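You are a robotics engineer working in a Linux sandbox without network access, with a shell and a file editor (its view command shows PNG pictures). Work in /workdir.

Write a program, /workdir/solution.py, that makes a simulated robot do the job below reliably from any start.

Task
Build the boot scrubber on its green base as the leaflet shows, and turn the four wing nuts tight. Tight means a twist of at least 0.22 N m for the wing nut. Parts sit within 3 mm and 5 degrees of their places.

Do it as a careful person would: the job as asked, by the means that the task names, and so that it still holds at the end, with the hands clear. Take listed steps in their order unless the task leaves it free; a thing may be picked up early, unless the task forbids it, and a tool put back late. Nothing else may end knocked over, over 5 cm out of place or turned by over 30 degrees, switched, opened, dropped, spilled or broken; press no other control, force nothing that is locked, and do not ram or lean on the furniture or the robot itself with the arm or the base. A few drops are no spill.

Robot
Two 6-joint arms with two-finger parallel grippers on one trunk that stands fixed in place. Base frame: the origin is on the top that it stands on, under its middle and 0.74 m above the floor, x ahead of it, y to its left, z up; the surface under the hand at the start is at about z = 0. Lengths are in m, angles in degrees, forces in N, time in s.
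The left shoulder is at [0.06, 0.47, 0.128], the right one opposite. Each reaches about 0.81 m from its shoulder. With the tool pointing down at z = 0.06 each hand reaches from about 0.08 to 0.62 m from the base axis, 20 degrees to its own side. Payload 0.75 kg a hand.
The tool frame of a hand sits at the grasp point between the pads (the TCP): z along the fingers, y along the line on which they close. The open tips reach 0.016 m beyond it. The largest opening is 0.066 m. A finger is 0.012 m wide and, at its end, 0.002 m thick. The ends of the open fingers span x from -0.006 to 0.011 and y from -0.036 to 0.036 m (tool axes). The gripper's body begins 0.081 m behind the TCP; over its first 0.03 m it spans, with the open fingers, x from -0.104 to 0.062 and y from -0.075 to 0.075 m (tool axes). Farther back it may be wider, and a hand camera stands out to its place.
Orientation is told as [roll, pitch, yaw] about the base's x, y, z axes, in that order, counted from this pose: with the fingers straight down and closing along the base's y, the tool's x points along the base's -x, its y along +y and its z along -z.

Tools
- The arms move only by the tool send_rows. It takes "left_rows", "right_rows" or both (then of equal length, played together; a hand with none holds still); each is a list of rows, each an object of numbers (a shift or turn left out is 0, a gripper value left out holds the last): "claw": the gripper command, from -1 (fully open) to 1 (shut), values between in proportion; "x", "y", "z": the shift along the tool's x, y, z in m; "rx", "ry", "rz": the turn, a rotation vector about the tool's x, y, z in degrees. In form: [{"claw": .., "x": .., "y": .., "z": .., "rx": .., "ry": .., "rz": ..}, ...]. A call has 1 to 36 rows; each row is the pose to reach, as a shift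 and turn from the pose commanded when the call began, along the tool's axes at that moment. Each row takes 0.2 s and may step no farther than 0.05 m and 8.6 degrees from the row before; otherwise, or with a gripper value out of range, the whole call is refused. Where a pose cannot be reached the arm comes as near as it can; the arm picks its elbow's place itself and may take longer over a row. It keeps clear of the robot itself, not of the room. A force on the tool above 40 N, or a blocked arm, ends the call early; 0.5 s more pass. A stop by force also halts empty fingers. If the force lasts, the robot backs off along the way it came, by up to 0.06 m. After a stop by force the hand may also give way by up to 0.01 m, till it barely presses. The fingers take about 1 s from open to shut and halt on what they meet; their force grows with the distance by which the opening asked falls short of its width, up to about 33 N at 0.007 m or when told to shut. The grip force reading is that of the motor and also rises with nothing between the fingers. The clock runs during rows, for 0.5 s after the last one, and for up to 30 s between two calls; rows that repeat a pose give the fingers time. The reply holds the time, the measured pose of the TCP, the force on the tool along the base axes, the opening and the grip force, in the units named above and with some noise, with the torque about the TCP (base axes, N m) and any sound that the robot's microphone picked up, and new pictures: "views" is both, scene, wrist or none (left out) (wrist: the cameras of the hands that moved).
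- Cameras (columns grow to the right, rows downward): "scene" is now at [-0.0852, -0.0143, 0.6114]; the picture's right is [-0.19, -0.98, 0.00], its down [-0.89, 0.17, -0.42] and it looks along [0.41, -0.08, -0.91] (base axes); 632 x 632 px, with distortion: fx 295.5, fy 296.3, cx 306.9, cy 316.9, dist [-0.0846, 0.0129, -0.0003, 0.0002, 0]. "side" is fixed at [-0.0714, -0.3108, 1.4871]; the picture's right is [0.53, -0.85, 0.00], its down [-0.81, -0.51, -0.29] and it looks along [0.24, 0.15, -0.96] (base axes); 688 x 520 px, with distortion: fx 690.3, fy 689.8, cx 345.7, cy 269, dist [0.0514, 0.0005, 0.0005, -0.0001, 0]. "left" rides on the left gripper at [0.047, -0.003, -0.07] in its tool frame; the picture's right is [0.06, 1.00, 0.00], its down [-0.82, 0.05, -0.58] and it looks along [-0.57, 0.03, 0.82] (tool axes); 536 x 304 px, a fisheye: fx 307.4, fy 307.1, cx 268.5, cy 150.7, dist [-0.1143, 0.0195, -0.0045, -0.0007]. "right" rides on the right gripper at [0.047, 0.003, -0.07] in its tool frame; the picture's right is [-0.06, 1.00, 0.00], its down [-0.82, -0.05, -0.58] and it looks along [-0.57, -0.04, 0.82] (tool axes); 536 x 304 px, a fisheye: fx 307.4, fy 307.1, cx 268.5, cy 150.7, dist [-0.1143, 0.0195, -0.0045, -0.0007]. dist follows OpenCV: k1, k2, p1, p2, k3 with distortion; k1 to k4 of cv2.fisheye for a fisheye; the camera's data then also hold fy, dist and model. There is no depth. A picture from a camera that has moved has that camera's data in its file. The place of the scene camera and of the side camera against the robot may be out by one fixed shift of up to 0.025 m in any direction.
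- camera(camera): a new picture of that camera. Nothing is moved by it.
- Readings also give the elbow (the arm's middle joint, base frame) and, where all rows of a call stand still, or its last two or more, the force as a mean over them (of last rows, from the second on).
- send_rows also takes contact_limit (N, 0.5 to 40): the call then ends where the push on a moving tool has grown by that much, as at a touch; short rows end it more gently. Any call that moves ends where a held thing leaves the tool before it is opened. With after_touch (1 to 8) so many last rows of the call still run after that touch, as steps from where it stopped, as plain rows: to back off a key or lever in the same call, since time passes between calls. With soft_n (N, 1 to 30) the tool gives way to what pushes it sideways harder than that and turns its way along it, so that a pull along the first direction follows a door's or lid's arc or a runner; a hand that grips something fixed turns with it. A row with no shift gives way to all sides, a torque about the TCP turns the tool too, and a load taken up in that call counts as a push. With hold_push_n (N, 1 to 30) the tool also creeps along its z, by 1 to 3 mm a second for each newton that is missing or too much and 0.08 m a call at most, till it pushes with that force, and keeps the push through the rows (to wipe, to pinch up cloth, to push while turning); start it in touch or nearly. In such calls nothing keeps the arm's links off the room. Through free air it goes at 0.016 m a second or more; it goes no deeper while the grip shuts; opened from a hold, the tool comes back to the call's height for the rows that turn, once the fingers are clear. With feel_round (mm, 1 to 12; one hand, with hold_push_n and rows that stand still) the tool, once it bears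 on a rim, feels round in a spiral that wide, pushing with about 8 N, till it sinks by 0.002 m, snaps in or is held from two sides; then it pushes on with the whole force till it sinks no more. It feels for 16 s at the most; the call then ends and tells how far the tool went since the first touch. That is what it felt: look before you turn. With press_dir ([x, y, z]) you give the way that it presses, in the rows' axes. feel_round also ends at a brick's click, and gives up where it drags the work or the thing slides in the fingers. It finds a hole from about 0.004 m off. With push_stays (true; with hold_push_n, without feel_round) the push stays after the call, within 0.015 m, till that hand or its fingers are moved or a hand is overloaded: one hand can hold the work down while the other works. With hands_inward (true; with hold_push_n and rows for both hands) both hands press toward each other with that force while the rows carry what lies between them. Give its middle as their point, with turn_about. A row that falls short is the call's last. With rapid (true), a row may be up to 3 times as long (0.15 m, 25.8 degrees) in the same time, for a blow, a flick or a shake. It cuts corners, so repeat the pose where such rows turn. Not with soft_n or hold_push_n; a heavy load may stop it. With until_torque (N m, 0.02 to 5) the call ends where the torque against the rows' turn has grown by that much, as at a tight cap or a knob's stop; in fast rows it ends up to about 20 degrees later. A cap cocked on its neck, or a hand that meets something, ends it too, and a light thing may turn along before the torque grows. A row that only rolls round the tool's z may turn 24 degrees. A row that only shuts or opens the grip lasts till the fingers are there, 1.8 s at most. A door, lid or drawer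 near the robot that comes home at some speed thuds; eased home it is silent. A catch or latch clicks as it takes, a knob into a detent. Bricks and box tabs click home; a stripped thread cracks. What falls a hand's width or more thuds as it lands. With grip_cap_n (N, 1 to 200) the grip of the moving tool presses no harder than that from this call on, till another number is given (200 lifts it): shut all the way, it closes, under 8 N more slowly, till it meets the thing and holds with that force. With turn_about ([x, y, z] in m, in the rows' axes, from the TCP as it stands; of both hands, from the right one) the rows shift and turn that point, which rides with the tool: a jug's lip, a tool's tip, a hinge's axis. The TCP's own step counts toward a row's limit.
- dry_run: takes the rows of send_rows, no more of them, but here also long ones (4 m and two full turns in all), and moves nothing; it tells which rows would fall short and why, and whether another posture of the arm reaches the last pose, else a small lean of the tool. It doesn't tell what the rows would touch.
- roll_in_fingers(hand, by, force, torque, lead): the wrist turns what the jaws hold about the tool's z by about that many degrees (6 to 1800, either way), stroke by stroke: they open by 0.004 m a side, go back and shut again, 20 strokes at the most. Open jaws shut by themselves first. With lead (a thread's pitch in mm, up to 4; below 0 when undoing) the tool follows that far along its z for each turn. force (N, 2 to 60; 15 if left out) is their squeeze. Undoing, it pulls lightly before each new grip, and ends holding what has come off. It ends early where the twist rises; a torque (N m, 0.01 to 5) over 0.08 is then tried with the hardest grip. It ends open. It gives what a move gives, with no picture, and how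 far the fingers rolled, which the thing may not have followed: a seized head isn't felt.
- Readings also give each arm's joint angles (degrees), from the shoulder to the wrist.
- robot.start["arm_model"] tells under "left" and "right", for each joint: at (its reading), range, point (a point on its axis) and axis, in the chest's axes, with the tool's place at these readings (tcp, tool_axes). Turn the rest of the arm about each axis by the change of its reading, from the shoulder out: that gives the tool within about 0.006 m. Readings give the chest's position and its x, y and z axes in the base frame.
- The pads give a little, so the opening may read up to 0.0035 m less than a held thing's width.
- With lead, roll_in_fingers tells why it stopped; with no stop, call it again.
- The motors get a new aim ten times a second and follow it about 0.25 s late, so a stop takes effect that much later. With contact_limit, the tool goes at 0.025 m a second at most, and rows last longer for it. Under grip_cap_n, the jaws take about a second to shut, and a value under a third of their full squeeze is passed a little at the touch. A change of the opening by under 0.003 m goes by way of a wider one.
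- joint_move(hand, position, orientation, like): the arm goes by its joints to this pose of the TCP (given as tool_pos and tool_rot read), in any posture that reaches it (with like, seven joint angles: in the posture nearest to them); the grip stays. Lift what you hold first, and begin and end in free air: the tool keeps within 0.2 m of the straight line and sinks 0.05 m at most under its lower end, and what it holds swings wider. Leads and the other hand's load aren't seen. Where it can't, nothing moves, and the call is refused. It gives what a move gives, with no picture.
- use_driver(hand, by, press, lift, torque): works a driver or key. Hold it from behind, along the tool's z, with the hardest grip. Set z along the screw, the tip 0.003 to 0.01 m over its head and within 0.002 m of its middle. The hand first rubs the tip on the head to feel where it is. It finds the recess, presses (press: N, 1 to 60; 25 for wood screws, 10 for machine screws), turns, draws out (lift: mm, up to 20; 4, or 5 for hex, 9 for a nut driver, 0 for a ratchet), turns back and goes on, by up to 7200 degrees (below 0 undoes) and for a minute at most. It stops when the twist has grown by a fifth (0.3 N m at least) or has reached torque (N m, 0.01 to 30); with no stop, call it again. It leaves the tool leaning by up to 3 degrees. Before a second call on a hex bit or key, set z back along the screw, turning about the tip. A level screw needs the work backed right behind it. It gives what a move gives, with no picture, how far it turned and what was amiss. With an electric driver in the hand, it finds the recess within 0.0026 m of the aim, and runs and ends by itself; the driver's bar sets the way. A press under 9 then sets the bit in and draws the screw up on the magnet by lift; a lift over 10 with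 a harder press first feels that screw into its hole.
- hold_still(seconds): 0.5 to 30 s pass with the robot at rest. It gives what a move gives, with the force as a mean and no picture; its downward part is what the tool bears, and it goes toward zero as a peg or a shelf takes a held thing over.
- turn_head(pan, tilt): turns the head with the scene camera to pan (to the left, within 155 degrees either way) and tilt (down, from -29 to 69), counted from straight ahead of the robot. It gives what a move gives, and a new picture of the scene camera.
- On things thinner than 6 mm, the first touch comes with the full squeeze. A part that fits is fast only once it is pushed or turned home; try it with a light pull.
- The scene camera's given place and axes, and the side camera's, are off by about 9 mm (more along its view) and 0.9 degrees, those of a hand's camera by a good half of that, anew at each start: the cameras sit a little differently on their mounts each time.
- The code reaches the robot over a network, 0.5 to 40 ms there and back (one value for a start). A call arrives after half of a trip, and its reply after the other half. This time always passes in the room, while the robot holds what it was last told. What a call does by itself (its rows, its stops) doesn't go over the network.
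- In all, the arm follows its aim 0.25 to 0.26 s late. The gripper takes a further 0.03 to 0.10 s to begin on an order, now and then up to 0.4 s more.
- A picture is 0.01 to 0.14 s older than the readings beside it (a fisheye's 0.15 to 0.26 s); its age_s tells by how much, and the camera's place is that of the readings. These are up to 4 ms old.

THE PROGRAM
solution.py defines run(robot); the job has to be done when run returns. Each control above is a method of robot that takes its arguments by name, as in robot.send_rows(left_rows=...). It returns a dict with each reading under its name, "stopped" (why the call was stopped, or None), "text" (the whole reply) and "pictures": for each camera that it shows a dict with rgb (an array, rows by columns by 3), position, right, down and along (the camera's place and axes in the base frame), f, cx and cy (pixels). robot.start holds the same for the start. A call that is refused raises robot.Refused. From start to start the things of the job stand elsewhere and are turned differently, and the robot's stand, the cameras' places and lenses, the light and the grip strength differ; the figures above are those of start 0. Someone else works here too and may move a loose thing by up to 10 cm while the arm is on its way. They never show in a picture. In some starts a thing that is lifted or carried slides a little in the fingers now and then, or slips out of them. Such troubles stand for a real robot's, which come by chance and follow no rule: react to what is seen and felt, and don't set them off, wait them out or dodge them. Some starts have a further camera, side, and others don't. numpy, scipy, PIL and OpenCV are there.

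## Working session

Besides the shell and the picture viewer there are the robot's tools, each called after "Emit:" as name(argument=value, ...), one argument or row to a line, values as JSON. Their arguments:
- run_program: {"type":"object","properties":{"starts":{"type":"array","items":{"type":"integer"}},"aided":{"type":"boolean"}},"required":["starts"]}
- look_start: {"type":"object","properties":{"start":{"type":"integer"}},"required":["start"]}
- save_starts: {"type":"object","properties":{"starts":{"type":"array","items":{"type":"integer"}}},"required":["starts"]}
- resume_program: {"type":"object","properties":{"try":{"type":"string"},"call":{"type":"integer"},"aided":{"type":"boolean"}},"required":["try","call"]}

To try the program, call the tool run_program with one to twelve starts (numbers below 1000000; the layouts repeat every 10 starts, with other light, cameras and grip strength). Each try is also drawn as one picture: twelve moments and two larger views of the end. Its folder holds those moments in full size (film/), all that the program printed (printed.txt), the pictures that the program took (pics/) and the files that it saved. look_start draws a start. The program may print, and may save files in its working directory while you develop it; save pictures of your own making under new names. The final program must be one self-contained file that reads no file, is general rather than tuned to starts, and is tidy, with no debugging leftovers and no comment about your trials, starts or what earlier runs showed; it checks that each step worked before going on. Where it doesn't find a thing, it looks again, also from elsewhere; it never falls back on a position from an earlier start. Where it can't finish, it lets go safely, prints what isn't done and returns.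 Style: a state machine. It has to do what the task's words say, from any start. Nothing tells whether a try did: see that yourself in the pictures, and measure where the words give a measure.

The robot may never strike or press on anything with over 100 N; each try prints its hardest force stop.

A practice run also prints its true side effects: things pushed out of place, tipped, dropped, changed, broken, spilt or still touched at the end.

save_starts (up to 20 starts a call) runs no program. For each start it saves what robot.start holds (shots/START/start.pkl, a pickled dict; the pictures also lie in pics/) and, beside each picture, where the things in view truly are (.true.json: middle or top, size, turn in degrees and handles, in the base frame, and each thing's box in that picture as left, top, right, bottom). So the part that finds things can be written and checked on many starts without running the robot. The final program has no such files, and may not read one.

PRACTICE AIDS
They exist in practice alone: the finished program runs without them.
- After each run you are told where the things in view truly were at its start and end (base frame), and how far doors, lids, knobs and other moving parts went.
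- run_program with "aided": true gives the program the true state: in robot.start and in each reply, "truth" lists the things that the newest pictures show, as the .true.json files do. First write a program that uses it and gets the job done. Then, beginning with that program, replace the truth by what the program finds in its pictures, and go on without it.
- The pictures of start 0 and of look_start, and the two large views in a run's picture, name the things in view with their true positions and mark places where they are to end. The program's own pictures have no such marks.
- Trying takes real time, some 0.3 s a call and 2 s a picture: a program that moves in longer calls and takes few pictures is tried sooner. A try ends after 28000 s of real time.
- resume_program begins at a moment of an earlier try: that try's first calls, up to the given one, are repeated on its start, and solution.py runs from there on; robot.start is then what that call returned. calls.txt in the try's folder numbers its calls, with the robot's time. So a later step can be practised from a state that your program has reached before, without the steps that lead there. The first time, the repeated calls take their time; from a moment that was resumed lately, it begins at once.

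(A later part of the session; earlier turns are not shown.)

```bash
cd /workdir; cat src/a_head.py src/b_kinematics.py src/g_arm.py src/h_kinds.py
```

```text
"""Builds the boot scrubber on its green base with two soft arms and three cameras."""

import contextlib
import functools
import itertools

import cv2
import numpy as np
from scipy import ndimage
from scipy.optimize import least_squares
from scipy.spatial import ConvexHull
from scipy.spatial.transform import Rotation

MM = 0.001
DEG = np.pi / 180
X, Y, Z = np.eye(3)


# ---------------------------------------------------------------- poses (4 x 4 matrices)

def pose(position=(0, 0, 0), rotation=None):
    result = np.eye(4)
    result[:3, 3] = position
    if rotation is not None:
        result[:3, :3] = rotation
    return result


def turn(vector):
    """Rotation matrix of a rotation vector."""
    return cv2.Rodrigues(np.asarray(vector, float))[0]


def turn_vector(rotation):
    return Rotation.from_matrix(rotation[:3, :3]).as_rotvec()


def flat_pose(x, y, z, yaw):
    return pose((x, y, z), turn(Z * yaw))


def inverse(frame):
    return np.linalg.inv(frame)


def carry(frame, points):
    return np.asarray(points, float) @ frame[:3, :3].T + frame[:3, 3]


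def nudged(frame, step):
    """The pose shifted by step[:3] and turned about its own origin by step[3:], in outer axes."""
    return pose(frame[:3, 3] + step[:3], turn(step[3:]) @ frame[:3, :3])


def gap(frame, other):
    """The step that nudges `other` into `frame`."""
    return np.r_[frame[:3, 3] - other[:3, 3], turn_vector(frame[:3, :3] @ other[:3, :3].T)]


def raised(frame, height):
    return pose(Z * height) @ frame


def yaw_of(frame):
    return np.arctan2(frame[1, 0], frame[0, 0])


def flattened(frame):
    """The upright pose on the table below a pose."""
    return flat_pose(*frame[:2, 3], 0, yaw_of(frame))


def wrap(angle, period=2 * np.pi):
    return (angle + period / 2) % period - period / 2


def norm(vectors):
    return np.linalg.norm(vectors, axis=-1)


def unit(vectors):
    return vectors / np.maximum(norm(vectors), 1e-12)[..., None]


# ---------------------------------------------------------------- the arms' build

SHOULDERS = {"left": np.array([0.06, 0.47, 0.128]), "right": np.array([0.06, -0.47, 0.128])}
UPPER_ARM, FOREARM, HAND = np.array([0.06, 0.0, 0.3]), 0.3, 0.1997
LINKS = ((Z, 0 * X), (Y, 0 * X), (Y, UPPER_ARM), (X, FOREARM * X), (Y, 0 * X), (X, 0 * X))
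LINK_TO_TOOL = pose(HAND * X, [[0, 0, 1], [0, 1, 0], [-1, 0, 0]])
DOWN = np.diag([-1.0, 1.0, -1.0])
LOWEST = np.array([-165, -80, 22, -120, 12, -166]) * DEG
HIGHEST = np.array([165, 66, 165, 120, 119, 166]) * DEG


def link_poses(side, joints):
    """The poses of the six links and, last, of the tool."""
    frames = [pose(SHOULDERS[side])]
    for (axis, offset), angle in zip(LINKS, joints - np.array([0, 0, np.pi / 2, 0, 0, 0])):
        frames.append(frames[-1] @ pose(offset, turn(axis * angle)))
    return frames[1:] + [frames[-1] @ LINK_TO_TOOL]


def tool_pose(side, joints):
    return link_poses(side, joints)[-1]


def joints_for(side, tool):
    """Joint angles (elbow up, wrist bent down) that give the tool's pose; NaN beyond the reach."""
    wrist = tool[:3, 3] - HAND * tool[:3, 2] - SHOULDERS[side]
    upper, kink = norm(UPPER_ARM), np.arctan2(UPPER_ARM[0], UPPER_ARM[2])
    cosine = (wrist @ wrist - upper ** 2 - FOREARM ** 2) / (2 * upper * FOREARM)
    if abs(cosine) > 1:
        return np.full(6, np.nan)
    bend, waist = np.arccos(cosine), np.arctan2(wrist[1], wrist[0])
    shoulder = (np.arctan2(np.hypot(wrist[0], wrist[1]), wrist[2]) - kink
                - np.arctan2(FOREARM * np.sin(bend), upper + FOREARM * cosine))
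    forearm = turn(Z * waist) @ turn(Y * (shoulder + bend + kink - np.pi / 2))
    rest = forearm.T @ tool[:3, :3] @ LINK_TO_TOOL[:3, :3].T
    return np.array([waist, shoulder, bend + kink, np.arctan2(rest[1, 0], -rest[2, 0]),
                     np.arccos(np.clip(rest[0, 0], -1, 1)), np.arctan2(rest[0, 1], rest[0, 2])])


def jacobian(side, joints):
    """How the tool shifts and turns per radian of each joint."""
    *links, tool = link_poses(side, joints)
    axes = np.array([link[:3, :3] @ axis for link, (axis, _) in zip(links, LINKS)])
    return np.r_[np.cross(axes, [tool[:3, 3] - link[:3, 3] for link in links]).T, axes.T]


def read_pose(reply, side):
    rotation = Rotation.from_euler("xyz", reply[side + "_tool_rot"], degrees=True).as_matrix()
    return pose(reply[side + "_tool_pos"], rotation @ DOWN)


# ---------------------------------------------------------------- driving one arm

WIDE_OPEN, EMPTY = 0.066, 1.5 * MM
PAD = np.array([3.6, 0, 16]) * MM
FRICTION = np.array([0.26, 0, 0, 0.15, 0.1, 0.15]) * DEG
SAG_PER_TORQUE, FRICTION_PER_SAG = 0.155 * DEG, 0.64
JOINT_SIGNS = {"left": np.array([-1, 1, 1, -1, 1, -1]), "right": np.ones(6)}


class Setback(Exception):
    """A step did not work out; the state machine decides how to go on."""


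def between(start, end, fractions):
    step = gap(end, start)
    return [nudged(start, step * fraction) for fraction in fractions]


def eased(count):
    """Fractions of a way that start and end gently."""
    return (1 - np.cos(np.linspace(0, np.pi, int(np.ceil(count * np.pi / 2)) + 2)[1:])) / 2


class Arm:
    """Knows where an arm truly is, and brings it to a pose in spite of its soft joints."""

    def __init__(self, robot, side):
        self.robot, self.side = robot, side
        self.lens = View(robot.start["pictures"][side])
        self.given_mount = inverse(read_pose(robot.start, side)) @ self.lens.given
        self.mount, self.calibration, self.correction = self.given_mount, np.zeros(6), np.zeros(6)
        self.finger_sighting, self.base_sightings = None, []
        self.load, self.trim = 0.0, np.zeros((2, 6))
        self.shut = False
        self.note(robot.start)
        self.lose_aim()

    def note(self, reply):
        self.reply, self.opening = reply, reply[self.side + "_opening"]
        self.reading = joints_for(self.side, read_pose(reply, self.side))

    def lose_aim(self):
        """After a stop the commanded pose is only known roughly."""
        self.aim, self.aim_age = self.reading + self.lag_band(self.reading).mean(0), np.inf

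    def correct(self, tool=None):
        """Takes the hand to be at the pose where it was seen; with none, goes by the calibration alone."""
        self.correction = 0 if tool is None else joints_for(self.side, tool) - self.reading - self.calibration

    @property
    def offsets(self):
        return self.calibration + self.correction

    @property
    def joints(self):
        return self.reading + self.offsets

    @property
    def tool(self):
        return tool_pose(self.side, self.joints)

    def effort(self, tool, start=None):
        """Roughly the seconds that the way to a pose takes."""
        change = abs(joints_for(self.side, tool) - (self.joints if start is None else start))
        return (change / DEG / (20, 20, 20, 30, 30, 30)).max()

    def bodies(self, joints=None, opening=None):
        return arm_bodies(self.side, self.joints if joints is None else joints,
                          self.opening if opening is None else opening)

    def reaches(self, tool, margin=2 * DEG):
        reading = joints_for(self.side, tool) - self.offsets
        return bool(((reading > LOWEST + margin) & (reading < HIGHEST - margin)).all())

    def leaned(self, tool):
        """The pose, leaned about the fingertips as little as it takes to be within easy reach."""
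        tip = carry(tool, PAD)
        axis = np.cross(unit((tip - SHOULDERS[self.side]) * (1, 1, 0)), Z)
        for angle in np.arange(0, 8, 0.25) * DEG:
            result = pose(tip, turn(axis * angle)) @ pose(-tip) @ tool
            if joints_for(self.side, result)[2] - self.offsets[2] > 33 * DEG:
                break
        return result

    def look(self):
        view = View(self.robot.camera(camera=self.side)["pictures"][self.side])
        self.reading = joints_for(self.side, view.given @ inverse(self.given_mount))
        view.frame, view.screens = self.tool @ self.mount, finger_bodies(self.tool, self.opening)
        return view

    def imagine(self, tool):
        """The camera as it would stand with the open hand at a pose; its picture is not to be used."""
        self.lens.frame, self.lens.screens = tool @ self.mount, finger_bodies(tool, WIDE_OPEN)
        return self.lens

    def lag_band(self, joints):
        """By how much the command has to lead a joint that moves down (first row) or up."""
        links = link_poses(self.side, joints)
        outward = links[0][:3, 0]
        elbow, wrist, tool = ((links[i][:3, 3] - SHOULDERS[self.side]) @ outward for i in (2, 4, 6))
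        moments = 0.86 * wrist + (0.41 + self.load) * tool + np.array([0.81, -1.27 - self.load]) * elbow
        sag = np.r_[0, -SAG_PER_TORQUE * 9.81 * moments, 0, 0, 0]
        friction = FRICTION + FRICTION_PER_SAG * abs(sag)
        return sag + np.outer(SIGNS, friction) + self.trim

    def send(self, aims, opening=None, **options):
        """Sends commanded joint angles as rows. Returns why the call was stopped, if it was."""
        back = inverse(tool_pose(self.side, self.aim))
        rows = []
        for aim in aims:
            step = (gap(back @ tool_pose(self.side, aim), pose()) / (1, 1, 1, DEG, DEG, DEG)).round(6)
            rows.append(dict(zip(("x", "y", "z", "rx", "ry", "rz"), map(float, step))))
        if opening is not None:
            rows[0]["claw"] = float(np.clip(1 - 2 * opening / WIDE_OPEN, -1, 1))
            self.shut = opening == 0
        self.note(self.robot.send_rows(**{self.side + "_rows": rows}, **options))
        self.aim, self.aim_age = aims[-1], self.aim_age + 1
        if "left the tool" in (self.reply["stopped"] or ""):
            self.shut = False
        if self.reply["stopped"] or any("out of reach" in key for key in self.reply):
            self.lose_aim()
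        return self.reply["stopped"]

    def play(self, path, opening=None, free=True, **options):
        """Follows true joint angles. A move through free air also teaches how the joints lag."""
        if np.isnan(path).any():
            raise Setback("a pose is out of reach")
        last, (low, high) = self.reading, self.lag_band(self.reading)
        slack = np.clip((self.aim - last - low) / np.maximum(high - low, 1e-4), 0, 1)
        aims, speed = [self.aim], 3 if options.get("rapid") else 1
        for joints in np.array(path) - self.offsets:
            slack = np.clip(slack + (joints - last) / (0.12 * DEG), 0, 1)
            low, high = self.lag_band(joints)
            aim, last = joints + low + slack * (high - low), joints
            aims += list(np.linspace(aims[-1], aim, int(self.stride(aims[-1], aim) / speed) + 2)[1:])
        for first in range(1, len(aims), 36):
            if self.aim is not aims[first - 1]:
                return "out of reach"
            if self.send(aims[first:first + 36], opening, **options):
                return self.reply["stopped"]
        if free:
            short = np.clip(last - self.reading, -0.5 * DEG, 0.5 * DEG)
            gain = 0.35 + 0.08 * np.array([slack < 0.2, slack > 0.8])
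            self.trim = np.clip(0.95 * self.trim + gain * short, -0.8 * DEG, 0.8 * DEG)
        return None

    def stride(self, start, end):
        """The length of a move, in the longest rows that the robot takes."""
        rates = np.array([jacobian(self.side, joints) @ (end - start) for joints in np.linspace(start, end, 3)])
        return max(norm(rates[:, :3]).max() / 0.047, norm(rates[:, 3:]).max() / (8.2 * DEG))

    def glide(self, tool, speed=0.1, **options):
        """Moves in a straight line."""
        if self.aim_age == np.inf and options.get("free", True):
            self.renew_aim()
        step = gap(tool, self.tool)
        count = max(norm(step[:3]) / (0.2 * speed), norm(step[3:]) / (6.5 * DEG))
        poses = between(self.tool, tool, eased(count)) + [tool]
        return self.play([joints_for(self.side, frame) for frame in poses], **options)

    def swing(self, waypoints, **options):
        """Moves through free air by the joints."""
        if self.aim_age > 8:
            self.renew_aim()
        path = [self.joints]
        for joints in waypoints:
            start = path[-1]
            path += [start + (joints - start) * fraction for fraction in eased(1.13 * self.stride(start, joints))]
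        return self.play(path[1:] + path[-1:], **options)

    def renew_aim(self):
        """Rows count from the commanded pose, of which one slowly loses track; this tells it anew."""
        frame = tool_pose(self.side, self.aim)
        angles = Rotation.from_matrix(frame[:3, :3] @ DOWN).as_euler("xyz", degrees=True)
        like = np.insert(self.aim * JOINT_SIGNS[self.side] / DEG, 2, 0)
        with contextlib.suppress(self.robot.Refused):
            self.note(self.robot.joint_move(hand=self.side, position=frame[:3, 3].tolist(),
                                            orientation=angles.tolist(), like=like.tolist()))
            self.aim_age = np.inf if self.reply["stopped"] else 0

    def miss(self, tool, points):
        return norm((carry(tool, points) - carry(self.tool, points)) * (1, 1, 0.4)).max()

    def settle(self, tool, points, tolerance, tries=4):
        """Corrects the pose till the given points of the tool's frame are near enough to their places."""
        for _ in range(tries):
            if self.miss(tool, points) < tolerance or self.glide(tool, 0.01, contact_limit=15):
                break
        return self.miss(tool, points)

    def set_opening(self, opening):
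        self.send([self.aim], opening)
        return self.opening


# ---------------------------------------------------------------- the kinds of part and their places

class Grip:
    """A way to hold a part: the middle of the fingertips goes to `point` (mm, in the part's frame).

    With a `roll` the fingers take a fallen part by its top and bottom, or from below. It is then put down
    with a `lean` (about x, then y), as nearly upright as the hand allows, and tips over by itself."""

    def __init__(self, point, width, slack, yaw, tilt, cost=0.0, roll=0, lean=(0, 0)):
        rolled = turn(X * roll * DEG)
        tip = np.array(point) * MM + rolled @ Z * 5 * MM * abs(np.sin(tilt * DEG))
        self.tool = pose(tip, rolled @ turn(Z * yaw * DEG) @ turn(Y * tilt * DEG) @ DOWN) @ pose(-PAD)
        self.width, self.opening = width * MM, (width + 2 * slack) * MM
        self.tilt, self.cost = abs(tilt) * DEG, cost + abs(tilt) / 10
        self.lean = pose(rotation=turn(Y * lean[1] * DEG) @ turn(X * lean[0] * DEG))

    def set_over_table(self, solids):
        """Raises the leaning pose till both part and hand clear the table. A drop adds to the cost."""
        tool = self.lean @ self.tool
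        part, *hand = (body.corners()[:, 2].min() for body in
                       (Body(solids, self.lean), Body(PALM, tool), *finger_bodies(tool, self.opening)))
        drop = max(0, part - min(hand) + MM)
        self.lean, self.cost = raised(self.lean, drop - part), self.cost + drop / (2 * MM)


def grips(points, width, slack, yaws=(0, 180), roll=0, cost=0):
    return [Grip(point, width, slack, yaw, tilt, cost + 1.5 * rank ** 0.5, roll, (56 * np.sign(roll) - roll, 0))
            for rank, point in enumerate(points) for yaw in yaws
            for tilt in (0, 8, -8, 16, -16, 26, -26, 36, -36, 45, -45)]


def hooks(xs, near, far, z):
    """Shut fingers that reach over a bare end of a part, from either side, to draw it nearer."""
    return [Grip((x, y, z), 0, 0, yaw, -tilt)
            for x in xs for y, yaw in ((far + 10, 90), (near - 10, -90)) for tilt in (36, 44, 52)]


class Posture:
    """A way in which a part lies, given over a flat pose at which its pattern is to be seen."""

    def __init__(self, pattern, least_score, turned=(0, 0, 0), shift=(0, 0, 0), level=0, yaws=(0,), wobble=0.3):
        """`yaws` are turns that the pattern cannot tell apart; the part may rock about x by `wobble`."""
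        self.pattern, self.least_score, self.level = pattern, least_score, level * MM
        self.rest = pose(np.array(shift) * MM, Rotation.from_euler("zyx", turned[::-1], degrees=True).as_matrix())
        self.yaws, self.wobble, self.fallen = np.array(yaws) * DEG, wobble * DEG, any(turned)


class Kind:
    def __init__(self, name, solids, mass, holes, turns, seats, postures, holds, rescues=(), draws=()):
        """`turns` are the yaws that a seat allows; seats are (x, y, z, yaw) on the base.

        `holds` grip the upright part, `rescues` the fallen one, and `draws` hook one that is out of reach."""
        self.name, self.solids, self.mass, self.postures = name, solids, mass, postures
        self.holes = np.outer(holes, X) * MM
        self.peg = (PIN_TOP if seats[0][2] < PIN_TOP else STUD_TOP) * MM
        self.turns = [flat_pose(0, 0, 0, yaw * DEG) for yaw in turns]
        corners = np.concatenate([solid.corners for solid in solids if solid.material not in (HOLE, RIDGE)])
        flip = pose(Z * corners[:, 2].max(), turn(Y * np.pi))
        self.likenesses = [frame for spin in self.turns for frame in (spin, flip @ spin)
                           if norm(carry(frame, corners)[:, None] - corners).min(1).max() < MM]
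        self.seats = [flat_pose(x * MM, y * MM, z * MM, yaw * DEG) for x, y, z, yaw in seats]
        self.grips, self.rescues, self.draws = sorted(holds, key=lambda grip: grip.cost), rescues, draws
        for grip in rescues:
            grip.set_over_table(solids)


def sole_kind(name, colour, y):
    return Kind(name + " sole brush", sole_brush(colour), 0.07, (-68, 68), (0, 180), [(0, a * y, 6, 0) for a in SIGNS],
                [Posture(sole_pattern(colour), 0.4), Posture(fallen_sole_pattern(colour), 0.4, (-90, 0, 0), (0, 0, 14), wobble=4)],
                grips([(0, 0, 4)] + [(x, 0, 7) for x in (0, 36, -36, 64, -64)], 28, 7),
                grips([(x * a, 3, 8) for x in (60, 74) for a in SIGNS], 16, 7, roll=90)
                + grips([(x, 3, 22.5) for x in (0, 30, -30)], 45, 6, roll=90, cost=6)
                + grips([(x, 0, 12) for x in (0, 36, -36, 64, -64)], 28, 7, roll=180), hooks((-68, 68), -14, 14, 6))


ROUND = range(0, 360, 30)
BLACK_SOLE, RED_SOLE = sole_kind("black", BLACK, 69), sole_kind("red", RED, 23)
BAR = Kind("scraper bar", SCRAPER_BAR, 0.2, (-112, 112), (0,), [(68 * a, 0, 22, -90 * a) for a in SIGNS],
           [Posture(BAR_PATTERN, 0.35, yaws=(0, 180)), Posture(FALLEN_BAR_PATTERN, 0.35, (-90, 0, 0), (0, -13, 13), yaws=(0, 180))],
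           grips([(x, 11.5, 14) for x in (0, 40, -40, 72, -72)], 3, 9),
           grips([(x, 2, 2) for x in (0, 40, -40)], 4, 6, roll=90)
           + grips([(x, 0, 10) for x in (0, 40, -40)], 26, 7, roll=180, cost=3), hooks((-110, 110), -9, 9, -1))
SPACER = Kind("spacer tube", SPACER_TUBE, 0.02, (0,), ROUND, [(x, y, 26, 0) for x, y in STUDS],
              [Posture(SPACER_PATTERN, 0.3), Posture(FALLEN_SPACER_PATTERN, 0.3, (0, 90, 0), (-17.5, 0, 10.9), yaws=range(0, 180, 30))],
              grips([(0, 0, 16)], 21.8, 8, ROUND),
              [Grip((3, 0, z), 21.8, 8, 90 - 90 * a, -a * tilt, 0, flip, (flip, max(tilt - 58, 0)))
               for z, flip in ((17, 0), (18, 180)) for a in SIGNS for tilt in (45, 58, 68, 76)])
SIDE = Kind("side brush", SIDE_BRUSH, 0.16, (-68, 68), (0,), [(0, 112 * a, 61, 90 + 90 * a) for a in SIGNS],
            [Posture(SIDE_PATTERN, 0.45), Posture(FALLEN_SIDE_PATTERN, 0.45, (90, 0, 0), (0, 20, 17))],
            grips([(64 * a, 0, z) for z in (18, 30) for a in SIGNS], 34, 7),
            grips([(66 * a, -5, 20) for a in SIGNS], 40, 7, roll=-90)
            + grips([(x, 5, 20) for x in (0, 40, -40)], 40, 7, roll=90), hooks((-70, 70), -17, 17, 30))
STRIP = Kind("cover strip", COVER_STRIP, 0.04, (-68, 68), (0, 180), [(0, 112 * a, 101, 0) for a in SIGNS],
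             [Posture(STRIP_PATTERN, 0.55, level=level) for level in (0, RACK_TOP)],
             grips([(x, 0, 1.5) for x in (0, 24, -24, 56, -56)], 28, 6),
             grips([(x, 2, 4) for x in (0, 40, -40)], 8, 7, roll=90), hooks((-68, 68), -14, 14, 0))
NUT = Kind("wing nut", WING_NUT, 0.02, (0,), ROUND, [(x, y, 109, 0) for x, y in STUDS],
           [Posture(NUT_PATTERN, 0.45, yaws=range(0, 180, 30)),
            *(Posture(NUT_PATTERN, 0.35, (-90, 0, roll), (0, -7, 8.4), yaws=ROUND, wobble=3) for roll in (-22, 22)),
            Posture(NUT_PATTERN, 0.35, (180, 0, 0), (0, 0, 19), yaws=range(0, 180, 30))],
           grips([(0, 0, 3)], 17.5, 7),
           grips([(0, 3, 6)], 12, 4, roll=90) + [Grip((0, 0, 11), 17.5, 7, yaw, tilt, 0, 180, (180, -2 * tilt * a))
                                                 for yaw, a in ((0, 1), (180, -1)) for tilt in (-42, 42)])
STEPS = ((RED_SOLE, BLACK_SOLE), (BAR,), (SPACER,), (SIDE,), (STRIP,), (NUT,))
SEARCH_ORDER = (SIDE, RED_SOLE, BLACK_SOLE, STRIP, BAR, SPACER, NUT)


class Part(Body):
    """A part that is `astray` has fallen, and may lie in any way on or against other things."""

    def __init__(self, kind, frame):
        super().__init__(kind.solids, frame)
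        self.kind, self.seat, self.astray = kind, None, False

    @property
    def upright(self):
        return self.frame[2, 2] > 0.9

    @property
    def grips(self):
        if self.astray:
            return [*self.kind.grips, *self.kind.rescues]
        return self.kind.grips if self.upright else self.kind.rescues

    def come_to_rest(self, frame):
        """Takes on a measured pose; of those that look alike, the one nearest to a known posture."""
        ups = np.array([posture.rest[2, :3] for posture in self.kind.postures])
        self.frame = max((frame @ likeness for likeness in self.kind.likenesses), key=lambda each: (ups @ each[2, :3]).max())

    def is_among(self, parts, radius):
        return any(part.kind is self.kind and norm(part.frame[:2, 3] - self.frame[:2, 3]) < radius for part in parts)
```

```bash
cd /workdir; cat src/i_bench.py; cat dev/mk.py dev/dbg.py dev/e10.py
```

```text
# ---------------------------------------------------------------- what is known of the bench

WALL, LEAST_SUPPORT = 0.765, 0.3
TABLE_TOP = [box((-100, 900), (-900, 900), (-23, -3), TABLE, False)]
HEAD_POLE = Body(POLE, pose())
ROOM = [Body([box((WALL / MM, 800), (-900, 900), (0, 700), CLUTTER, False)], pose()), HEAD_POLE]


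class Bench:
    def __init__(self):
        self.base, self.leaflet, self.racks, self.parts, self.ruled_out = None, [], [], [], []
        self.head_shift, self.head_turn = np.zeros(3), np.eye(3)
        self.unexplained, self.upset = np.zeros((0, 3)), set()

    def bodies(self, without=None):
        return ([self.base] * (self.base is not None) + self.leaflet + self.racks
                + [part for part in self.parts if part is not without])

    def seated(self):
        return [part for part in self.parts if part.seat is not None]

    def built(self):
        return [self.base] + self.seated()

    def loose(self, kind):
        return [part for part in self.parts if part.kind is kind and part.seat is None]

    def strays(self):
        return [part for part in self.parts if part.astray]

    def free_seats(self, kind):
        taken = [part.seat for part in self.parts if part.kind is kind]
        return [seat for seat in range(len(kind.seats)) if seat not in taken]

    def seat_frame(self, kind, seat):
        return self.base.frame @ kind.seats[seat]

    def find_base(self, view):
        """Finds the base in a picture whose camera is not yet known well. True if it is there."""
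        score, frame = Ground([view]).best(BASE_PATTERN, FEET)
        if score < 0.5:
            return False
        base = Body(BASE, flat_pose(*frame[:3, 3], wrap(yaw_of(frame), np.pi)))
        support = fit([(view, base, [base])], [Belief([base], 0.02, np.array([2, 2, 5]) * DEG)], (8, 5, 3, 2))
        if share(support) < 0.4:
            return False
        self.base = Body(BASE, flat_pose(*base.frame[:2, 3], FEET, yaw_of(base.frame)))
        view.frame = self.base.frame @ inverse(base.frame) @ view.frame
        return True

    def learn_head(self, view):
        self.head_shift, self.head_turn = view.eye - view.given[:3, 3], view.given[:3, :3].T @ view.frame[:3, :3]

    def head_frame(self, view):
        return pose(view.given[:3, 3] + self.head_shift, view.given[:3, :3] @ self.head_turn)

    def place_head(self, view):
        """Finds the pose of the head's camera by the base."""
        view.frame = self.head_frame(view)
        fit([(view, self.base, self.built())], [Belief([view], 4 * MM, 0.4 * DEG)], (4, 3, 2))

    def track_base(self, view, reach, least):
        """Looks for the base within reach of its place, and moves it there with all that is on it.

        A move of less than `least` is put down to the head's camera instead."""
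        view.frame, step = self.head_frame(view), 4 * MM
        built = [Body(body.solids, body.frame) for body in self.built()]
        sightings = [(view, body, built) for body in built]
        nudge = best_nudge(sightings, self.base.frame, (reach, reach, 0, 0, 0, reach / 0.2), (step,) * 5 + (2 * DEG,))
        for body in built:
            body.frame = nudge @ body.frame
        found = share(fit(sightings, [Belief(built, (step, step, 1e-5), (1e-4, 1e-4, 2 * DEG))], (4, 3, 2, 2))) > 0.52
        if found and norm(built[0].corners() - self.base.corners()).max() < least:
            view.frame = self.base.frame @ inverse(built[0].frame) @ view.frame
            self.learn_head(view)
        elif found:
            place(self.built(), [body.frame for body in built])
        return found

    def find_leaflet(self, views):
        score, frame = Ground(views).best(LEAFLET_PATTERN, yaws=np.arange(-44, 45, 2) * DEG)
        if score > 0.5:
            self.leaflet = [Body(LEAFLET, frame)]
            fit([(view, *self.leaflet, self.leaflet) for view in views],
                [Belief(self.leaflet, (0.015, 0.015, 1e-4), np.array([0.1, 1, 4]) * DEG)], (8, 5, 3))

    def rule_out(self, part):
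        """Forgets a part that is not where it was thought to be."""
        self.parts.remove(part)
        self.ruled_out.append(part)

    def postures(self, kind):
        return [posture for posture in kind.postures if kind in self.upset or not posture.fallen]

    def take_stock(self, views, whole_table=True):
        """Finds the loose parts. Wide pictures replace what was known of them, near ones add to it."""
        former = [part for part in self.parts if part.seat is None and not part.astray and whole_table]
        self.parts = [part for part in self.parts if part not in former]
        ground = Ground(views)
        ground.explain(self.leaflet + [HEAD_POLE], 4)
        ground.crop_to_table()
        ground.explain([self.base] + self.parts)
        for kind in SEARCH_ORDER:
            wanted = len(self.free_seats(kind))
            while 0 < wanted and len(self.loose(kind)) < wanted + 2 * (kind is NUT):
                postures = self.postures(kind)[:1 if kind is NUT else None]
                score, frame, posture = max(((*ground.best(posture.pattern, posture.level), posture)
                                             for posture in postures), key=lambda match: match[0])
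                if score < posture.least_score * (1 if whole_table else 0.85):
                    break
                part = Part(kind, frame @ posture.rest)
                ground.explain([part])
                if not part.is_among(self.ruled_out, 0.015) and part.corners()[:, 0].max() < WALL:
                    self.parts.append(part)
            for part in former:
                if part.kind is kind and not part.is_among(self.parts, 0.03):
                    if len(self.loose(kind)) < wanted or (wanted and kind is NUT and ground.hides(part.frame[:3, 3])):
                        self.parts.append(part)
        if not self.racks and len(self.loose(STRIP)) == 2:
            self.racks = [Body(RACK, flattened(part.frame)) for part in self.loose(STRIP)]
        if whole_table:
            strange = ~np.isin(ground.layer(4 * MM), (TABLE, CLUTTER, PAPER)).reshape(ground.shape)
            cells = ground.cells[ndimage.binary_opening(strange, np.ones((3, 3))).ravel()]
            self.unexplained = np.c_[cells, np.zeros(len(cells))]

    def still_there(self, view, part):
        """Checks a part's measured place in a picture from close above it, and refines it."""
        scene, start = self.bodies(), part.frame
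        sightings, small = [(view, part, scene)], len(part.kind.holes) == 1
        if small:
            search_pose(sightings, pose(start[:3, 3]), (3 * MM, 3 * MM, 0, 0, 0, 24 * DEG), (0.75 * MM,) * 5 + (2 * DEG,))
        belief = Belief([part], np.array([1, 1, 0.5]) * MM, np.array([0.1, 0.1, 4 if small else 1]) * DEG,
                        pose(part.frame[:3, 3]))
        support = fit(sightings, [belief], (3, 2) if small else (8, 5, 3, 2))
        colours = 0.3 if part.kind in (BAR, NUT) else agreement(view, part, scene)
        few, near = support[0, 1] < 12, norm(gap(part.frame, start)[:3]) < 5 * MM
        if share(support) > 0.3 and colours > 0.2 and near and not (few and colours > 0.5):
            return True
        part.frame = start
        return colours > (0.5 if few else 0.8) and (few or near)

    def try_posture(self, view, part, posture, flat):
        """Fits the part in a posture near a flat pose. Returns the support that it finds, and its pose."""
        kind, trial = part.kind, Part(part.kind, flat @ posture.rest)
        sightings = [(view, trial, self.bodies(part) + [trial])]
        span, swing = (0.012, 15 * DEG) if len(kind.holes) == 1 else (0.012, 1.4 * posture.pattern.yaw_step)
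        search_pose(sightings, flat, (span, span, 0, 0, 0, swing * (kind is not SPACER or posture.fallen)),
                    (1.2 * MM,) * 5 + (swing / 4,))
        pivot = trial.frame @ inverse(posture.rest)
        belief = Belief([trial], np.array([3, 3, 1]) * MM, (posture.wobble, 0.3 * DEG, 6 * DEG), pivot)
        return fit(sightings, [belief], (6, 4, 3, 2)), trial.frame

    def pinpoint(self, view, part):
        """Measures a loose part in a hand's picture. False if it is not near its place."""
        kind, centre = part.kind, part.frame[:3, 3]
        radius = 0.06 if kind in self.upset else 0.03
        ground = Ground([view], centre, radius + 0.17, 2 * MM)
        alike = (kind, BLACK_SOLE) if kind is SPACER else (kind,)
        ground.explain([body for body in self.bodies(part) if getattr(body, "kind", kind) in alike], 0)
        trials = []
        for posture in self.postures(kind):
            reach = radius + norm(posture.pattern.anchor)
            score, flat = ground.best(posture.pattern, posture.level, lambda cells: norm(cells - centre[:2]) < reach)
            if score < 0.7 * posture.least_score or norm(flat[:2, 3] - centre[:2]) > radius:
                if kind is not BAR or posture.fallen:
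                    continue
                flat = flattened(part.frame)
            trials += [self.try_posture(view, part, posture, flat @ flat_pose(0, 0, 0, yaw)) for yaw in posture.yaws]
        trials = [(share(support) + share(support, nearly=True), frame)
                  for support, frame in trials if share(support) >= LEAST_SUPPORT]
        if trials:
            part.frame = max(trials, key=lambda pair: pair[0])[1]
        return bool(trials)

    def find_on_pegs(self, view, part, target):
        """Looks for the part anywhere between its seat and the tops of its pegs. True if it is there."""
        kind, scene = part.kind, self.bodies(part)
        travel = kind.peg + self.base.frame[2, 3] - target[2, 3]
        register(view, self.built(), scene)
        trials = []
        for height, yaw in itertools.product(np.arange(0, travel, 0.008), kind.postures[0].yaws if kind is NUT else [0]):
            trial = Part(kind, target @ flat_pose(0, 0, height, yaw))
            sightings = [(view, trial, scene + [trial])]
            search_pose(sightings, trial.frame, (0, 0, 0.005, 0, 5 * DEG * (len(kind.holes) > 1), 15 * DEG * (kind is NUT)),
                        (1, 1, MM, 1, 0.7 * DEG, 4 * DEG))
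            belief = Belief([trial], np.array([0.5, 0.5, 2]) * MM, np.array([1, 1, 6 if kind is NUT else 0.3]) * DEG)
            trials.append((share(fit(sightings, [belief], (4, 3, 2))), trial.frame))
        support, frame = max(trials, key=lambda pair: pair[0])
        if support >= 0.5:
            part.frame = frame
        return support >= 0.5

    def trace(self, views, part, radius):
        """Finds a fallen part, within the radius of its place, in pictures from several sides. True if it is there."""
        scene, trials = self.bodies(part), []
        for view in views:
            register(view, self.built(), scene)
        traces = Traces(views, scene + ROOM + [Body(TABLE_TOP, pose())])
        for score, frame in traces.best_poses(part.solids, part.frame[:3, 3], radius)[:6]:
            trial = Part(part.kind, frame)
            support = fit([(view, trial, scene + [trial]) for view in views],
                          [Belief([trial], 4 * MM, 6 * DEG)], (10, 7, 5, 3, 2))
            trials.append((min(share(support), 2 * score), trial.frame))
        support, frame = max(trials, key=lambda pair: pair[0])
        if support > 0.4:
            part.come_to_rest(frame)
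        return support > 0.4

    def free_spots(self):
        """Places on the table that are clear of all known things, with the room around each."""
        spots = np.array(list(itertools.product(np.arange(0.08, 0.5, 0.02), np.arange(-0.4, 0.41, 0.025), [0.0])))
        room = np.full(len(spots), np.inf)
        for solid, back, wire in Crowd(self.bodies() + ROOM).pieces:
            room = np.minimum(room, solid.distance(carry(back, spots + Z * max(wire[:, 2].min(), 0))))
        if len(self.unexplained):
            room = np.minimum(room, norm(spots[:, None] - self.unexplained[::3]).min(1))
        return spots[room > 0.035], room[room > 0.035]


"""mk.py exp.py: builds a stand-alone solution.py from src + dev helpers + the experiment"""
import sys,re,glob
src=''.join(open(f).read() for f in sorted(glob.glob('/workdir/src/[a-z]_*.py')))
extra='''
import pickle,time,os,sys
np.set_printoptions(precision=3,suppress=True,linewidth=170)
R0=np.diag([-1.,1,-1])
def tool(r,side): return pose(r[side+'_tool_pos'],Rotation.from_euler('xyz',r[side+'_tool_rot'],degrees=True).as_matrix()@R0)
'''
for f in sys.argv[1:]:
    t=open(f).read().split("if __name__==")[0]
    extra+=re.sub(r'^from (lib|dbg|kin|t\d+|e\d+) import \*\n','',t,flags=re.M)
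open('/workdir/solution.py','w').write(src+(extra if sys.argv[1:] else ''))
from lib import *
SC=np.array([1e3,1e3,1e3,1/DEG,1/DEG,1/DEG])
_log=[None]; CALLS=[0]; NOW=[0.0]; TRUTH={}; _n=[0]
def log(*a):
    if _log[0] is None: _log[0]=open('log.txt','a')
    print('[%d %.0f c%.0f]'%(CALLS[0],NOW[0],time.process_time()),*[np.round(x,2) if isinstance(x,(np.ndarray,float)) else x for x in a],file=_log[0],flush=True)
class Spy:
    def __init__(s,robot): s._r=robot; s.start=robot.start; s.Refused=robot.Refused; s.last=robot.start
    def __getattr__(s,name):
        f=getattr(s._r,name)
        def g(**k):
            r=f(**k); CALLS[0]+=1; NOW[0]=r.get('time_s',NOW[0]); s.last=r
            if r.get('truth'): TRUTH['now']=r['truth']
            t=r.get('text','')
            if r.get('stopped') or 'out of reach' in t or any(not a.startswith(('left','right','chest','pictures','truth','text','head','time_s','stopped','taken','stops so far')) for a in r): log('!!',name,(r.get('stopped') or '')[:90],{a:b for a,b in r.items() if not a.startswith(('left','right','chest','pictures','truth','text','head','time_s','stopped','stops so far'))},[a for a in r if 'reach' in a])
            return r
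        return g
def overlay(view,bodies,scene,scale=1.0):
    im=cv2.resize(np.ascontiguousarray(view.rgb[...,::-1]),None,fx=scale,fy=scale,interpolation=cv2.INTER_CUBIC)
    for b in bodies:
        e=Edges(view,b,scene)
        if not len(e.points): continue
        off,tr=e.search(2)
        for p,o,t in zip(e.pixels,off,tr):
            c=(0,255,0) if t>0.25 and abs(o)<0.5 else (0,255,255) if t>0.25 and abs(o)<1 else (0,0,255) if t>0.25 else (255,0,255)
            q=(p+0.5)*scale-0.5; cv2.circle(im,(int(q[0]*8),int(q[1]*8)),6,c,-1,cv2.LINE_AA,3)
    return im
def snap(tag,ims):
    h=max(i.shape[0] for i in ims); name='d%03d_%d_%s.jpg'%(CALLS[0],_n[0],tag); _n[0]=(_n[0]+1)%10
    cv2.imwrite(name,np.hstack([np.pad(i,((0,h-i.shape[0]),(0,0),(0,0))) for i in ims]),[1,90]); return name
_fit=fit
def fit(sightings,beliefs,reaches=(6,3,2)):
    s=_fit(sightings,beliefs,reaches); tag=sys._getframe(1).f_code.co_name
    if tag not in ('place_head','find_leaflet','sight_fingers'):
        V=list(dict.fromkeys(v for v,_,_ in sightings))
        name=snap(tag,[overlay(v,[b for w,b,_ in sightings if w is v],[c for w,_,c in sightings if w is v][0],1.5) for v in V])
    else: name=tag
    if tag!='place_head': log('   fit',name,' '.join('%.0f/%.0f'%tuple(x[:2]) for x in s),*['| '+' '.join('%.1f'%x for x in b.strain()*b.sigma*SC) for b in beliefs])
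    return s
def truth_of(part):
    name=part.kind.name.split()[-2:]; c=carry(part.frame,(lambda p:(p.min(0)+p.max(0))/2)(np.concatenate([s.corners for s in part.solids])))
    T=[t for t in TRUTH.get('now',[]) if name[0] in t['name']]
    if not T: return 'no truth'
    t=min(T,key=lambda t:norm(np.array(t['centre'])-c))
    return 'truth-est %s yaw %.1f'%(((np.array(t['centre'])-c)*1e3).round(1),wrap(t['yaw']*DEG-yaw_of(part.frame),np.pi/2)/DEG)
def save_state(b):
    c=b.cell; B=b.bench
    pickle.dump(dict(arms=[(a.calibration,a.mount,a.trim,a.finger_sighting,a.base_sightings) for a in b.arms],base=B.base.frame,leaf=[l.frame for l in B.leaflet],head=(B.head_shift,B.head_turn),
        parts=[(p.kind.name,p.frame,p.seat) for p in B.parts],astray=[p.astray for p in B.parts],racks=[r.frame for r in B.racks],upset=[k.name for k in B.upset],unexplained=B.unexplained,step=None if b.surveyed_for is None else [k.name for k in b.surveyed_for],calls=CALLS[0]),open('state_%d.pkl'%CALLS[0],'wb'))
def load_state(b,path):
    S=pickle.load(open(path,'rb')); B=b.bench; CALLS[0]=S['calls']
    for a,s in zip(b.arms,S['arms']): a.calibration,a.mount,a.trim,a.finger_sighting,a.base_sightings=s; a.lose_aim()
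    B.base=Body(BASE,S['base']); B.leaflet=[Body(LEAFLET,f) for f in S['leaf']]; B.head_shift,B.head_turn=S['head']; B.parts=[]
    for n,f,seat in S['parts']:
        p=Part([k for k in SEARCH_ORDER if k.name==n][0],f); p.seat=seat; B.parts.append(p); p.solids=SPUN_NUT if seat is not None and p.kind is NUT else p.solids
    for p,a in zip(B.parts,S.get('astray',[])): p.astray=a
    b.surveyed_for=[k for k in SEARCH_ORDER if k.name in S['step']] if isinstance(S['step'],list) else None; b.ready=True
    B.upset={k for k in SEARCH_ORDER if k.name in S.get('upset',[])}; B.racks=[Body(RACK,flattened(f)) for f in S.get('racks',[])]; B.unexplained=S.get('unexplained',B.unexplained)
def wrap_log(cls,name,after):
    f=getattr(cls,name)
    def g(self,*a,**k):
        r=f(self,*a,**k); after(self,r,*a,**k); return r
    g.__name__=name; setattr(cls,name,g)
def _glide(arm,r,tool,*a,**k):
    if VERBOSE: log('     glide',arm.side[0],'z %.1f'%(tool[2,3]*1e3),'err',(gap(arm.tool,tool)*SC).round(1),'F',arm.reply[arm.side+'_wrist_force'],'o %.1f'%(arm.opening*1e3),'STOP' if r else '')
VERBOSE=True
wrap_log(Arm,'glide',_glide)
wrap_log(Cell,'survey',lambda c,r,*a,**k:log('stock',' '.join('%s(%d,%d)'%(p.kind.name[:3],*(p.frame[:2,3]*1e3)) for p in c.bench.parts if p.seat is None)))
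wrap_log(Cell,'adjust',lambda c,r:log('adjust',r,c.bench.base.frame[:3,3]*1e3,yaw_of(c.bench.base.frame)/DEG))
wrap_log(Builder,'measure_held',lambda b,r,**k:log('  held %.2f'%r,b.watching,'from target',(gap(b.move.part.frame,b.move.target)*SC).round(1),'in hand',(gap(inverse(b.move.grip.tool@b.cell.held[b.move.arm][1]),pose())*SC).round(1)))
_ag=agreement
def agreement(view,body,scene):
    a=_ag(view,body,scene); log('   agree %.2f'%a,sys._getframe(1).f_code.co_name); return a
MOVES=[]
_send=Arm.send
def send(arm,aims,opening=None,**o):
    before=(NOW[0],arm.aim,arm.reading,arm.aim_age<np.inf); r=_send(arm,aims,opening,**o)
    MOVES.append((arm.side,before,np.array(aims,np.float32),NOW[0],arm.reading,arm.load,bool(r),sys._getframe(1).f_locals.get('free',False),sys._getframe(1).f_locals.get('last'),arm.trim.copy(),o)); return r
Arm.send=send
def drive(robot,resume=None,until=None,prepare=None):
    import traceback
    robot=Spy(robot); t=time.time()
    if resume and 'left' not in robot.start.get('pictures',{}) or resume and 'right' not in robot.start['pictures'] or resume and 'left_tool_pos' not in robot.start:
        r=dict(robot._r.hold_still(seconds=0.5)); r['pictures']={s:robot._r.camera(camera=s)['pictures'][s] for s in SHOULDERS}; robot.start=r
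    b=Builder(robot); state=b.get_ready
    if resume: load_state(b,resume); b.cell.adjust(); CALLS[0]+=3; state=b.choose
    if prepare: prepare(b)
    while state:
        name=state.__name__
        if name=='choose': save_state(b)
        if until and until(b,name): break
        m=b.move; log('==',name,*([m.arm.side,m.part.kind.name,'seat',m.seat,'tilt %.0f'%(m.grip.tilt/DEG),'at',(m.part.frame[:3,3]*1e3).round(),round(yaw_of(m.part.frame)/DEG),'to',(m.target[:2,3]*1e3).round()] if name in('inspect','grasp','draw_near') else []))
        def logged():
            try: return state()
            except Exception as e:
                log('SETBACK',name,repr(e),'' if isinstance(e,Setback) else traceback.format_exc()); raise
        logged.__name__=name
        try:
            if name in('finish','report'): state=b.advance(state)
            else: state=b.advance(logged)
        except Exception: print('CRASH',traceback.format_exc()[-300:]); break
    print('t %.0f calls %d'%(NOW[0],CALLS[0]))
    log('real %.0f'%(time.time()-t)); pickle.dump(MOVES,open('moves.pkl','wb')); return b
wrap_log(Builder,'twist_torque',lambda b,r:log('    torque',r,'J6 %.1f'%(b.move.arm.reading[5]/DEG),'z %.1f'%((b.move.arm.tool@inverse(b.move.grip.tool)-b.move.target)[2,3]*1e3),'o %.1f'%(b.move.arm.opening*1e3),'F',b.move.arm.reply[b.move.arm.side+'_wrist_force']))
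wrap_log(Bench,'still_there',lambda B,r,*a:log('  still_there',r))
wrap_log(Bench,'pinpoint',lambda B,r,v,p,*a:log('  pinpoint',r,(p.frame[:3,3]*1e3).round(1),round(yaw_of(p.frame)/DEG,1)))
wrap_log(Builder,'on_pegs',lambda b,r:log('  on_pegs',r))
wrap_log(Builder,'feel_around',lambda b,r,*a:log('  FEEL',a))
wrap_log(Arm,'set_opening',lambda a,r,o:log('     open',a.side[0],'%.1f -> %.1f'%(o*1e3,r*1e3)))
wrap_log(Cell,'go_and_see',lambda c,r,arm,*a,**k:log('  go_and_see',arm.side[0],r))
_trace=Bench.trace
def trace(B,views,part,radius):
    pickle.dump(dict(views=[(dict(rgb=v.rgb,f=v.focal[0],fy=v.focal[1],cx=v.centre[0],cy=v.centre[1],dist=v.dist,model='fisheye',position=v.eye,right=v.frame[:3,0],down=v.frame[:3,1],along=v.frame[:3,2]),[(_SOL.index(id(s.solids)),s.frame) for s in v.screens]) for v in views],
        base=B.base.frame,leaf=[l.frame for l in B.leaflet],racks=[r.frame for r in B.racks],parts=[(p.kind.name,p.frame,p.seat) for p in B.parts if p is not part],part=(part.kind.name,part.frame),radius=radius),open('hunt_%d.pkl'%CALLS[0],'wb'))
    r=_trace(B,views,part,radius); log('  TRACE',part.kind.name,r,len(views),(part.frame[:3,3]*1e3).round(),'up',part.frame[2,:3]); return r
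SOLIDS=[FINGERS[-1],FINGERS[1],ARM_FOOT,*ARM_LINKS,PALM]; _SOL=[id(s) for s in SOLIDS]
Bench.trace=trace
wrap_log(Bench,'track_base',lambda B,r,*a:log('  track_base',r,B.base.frame[:3,3]*1e3,yaw_of(B.base.frame)/DEG))
from dbg import *
RESUME=None
def run(robot): drive(robot,RESUME)
```

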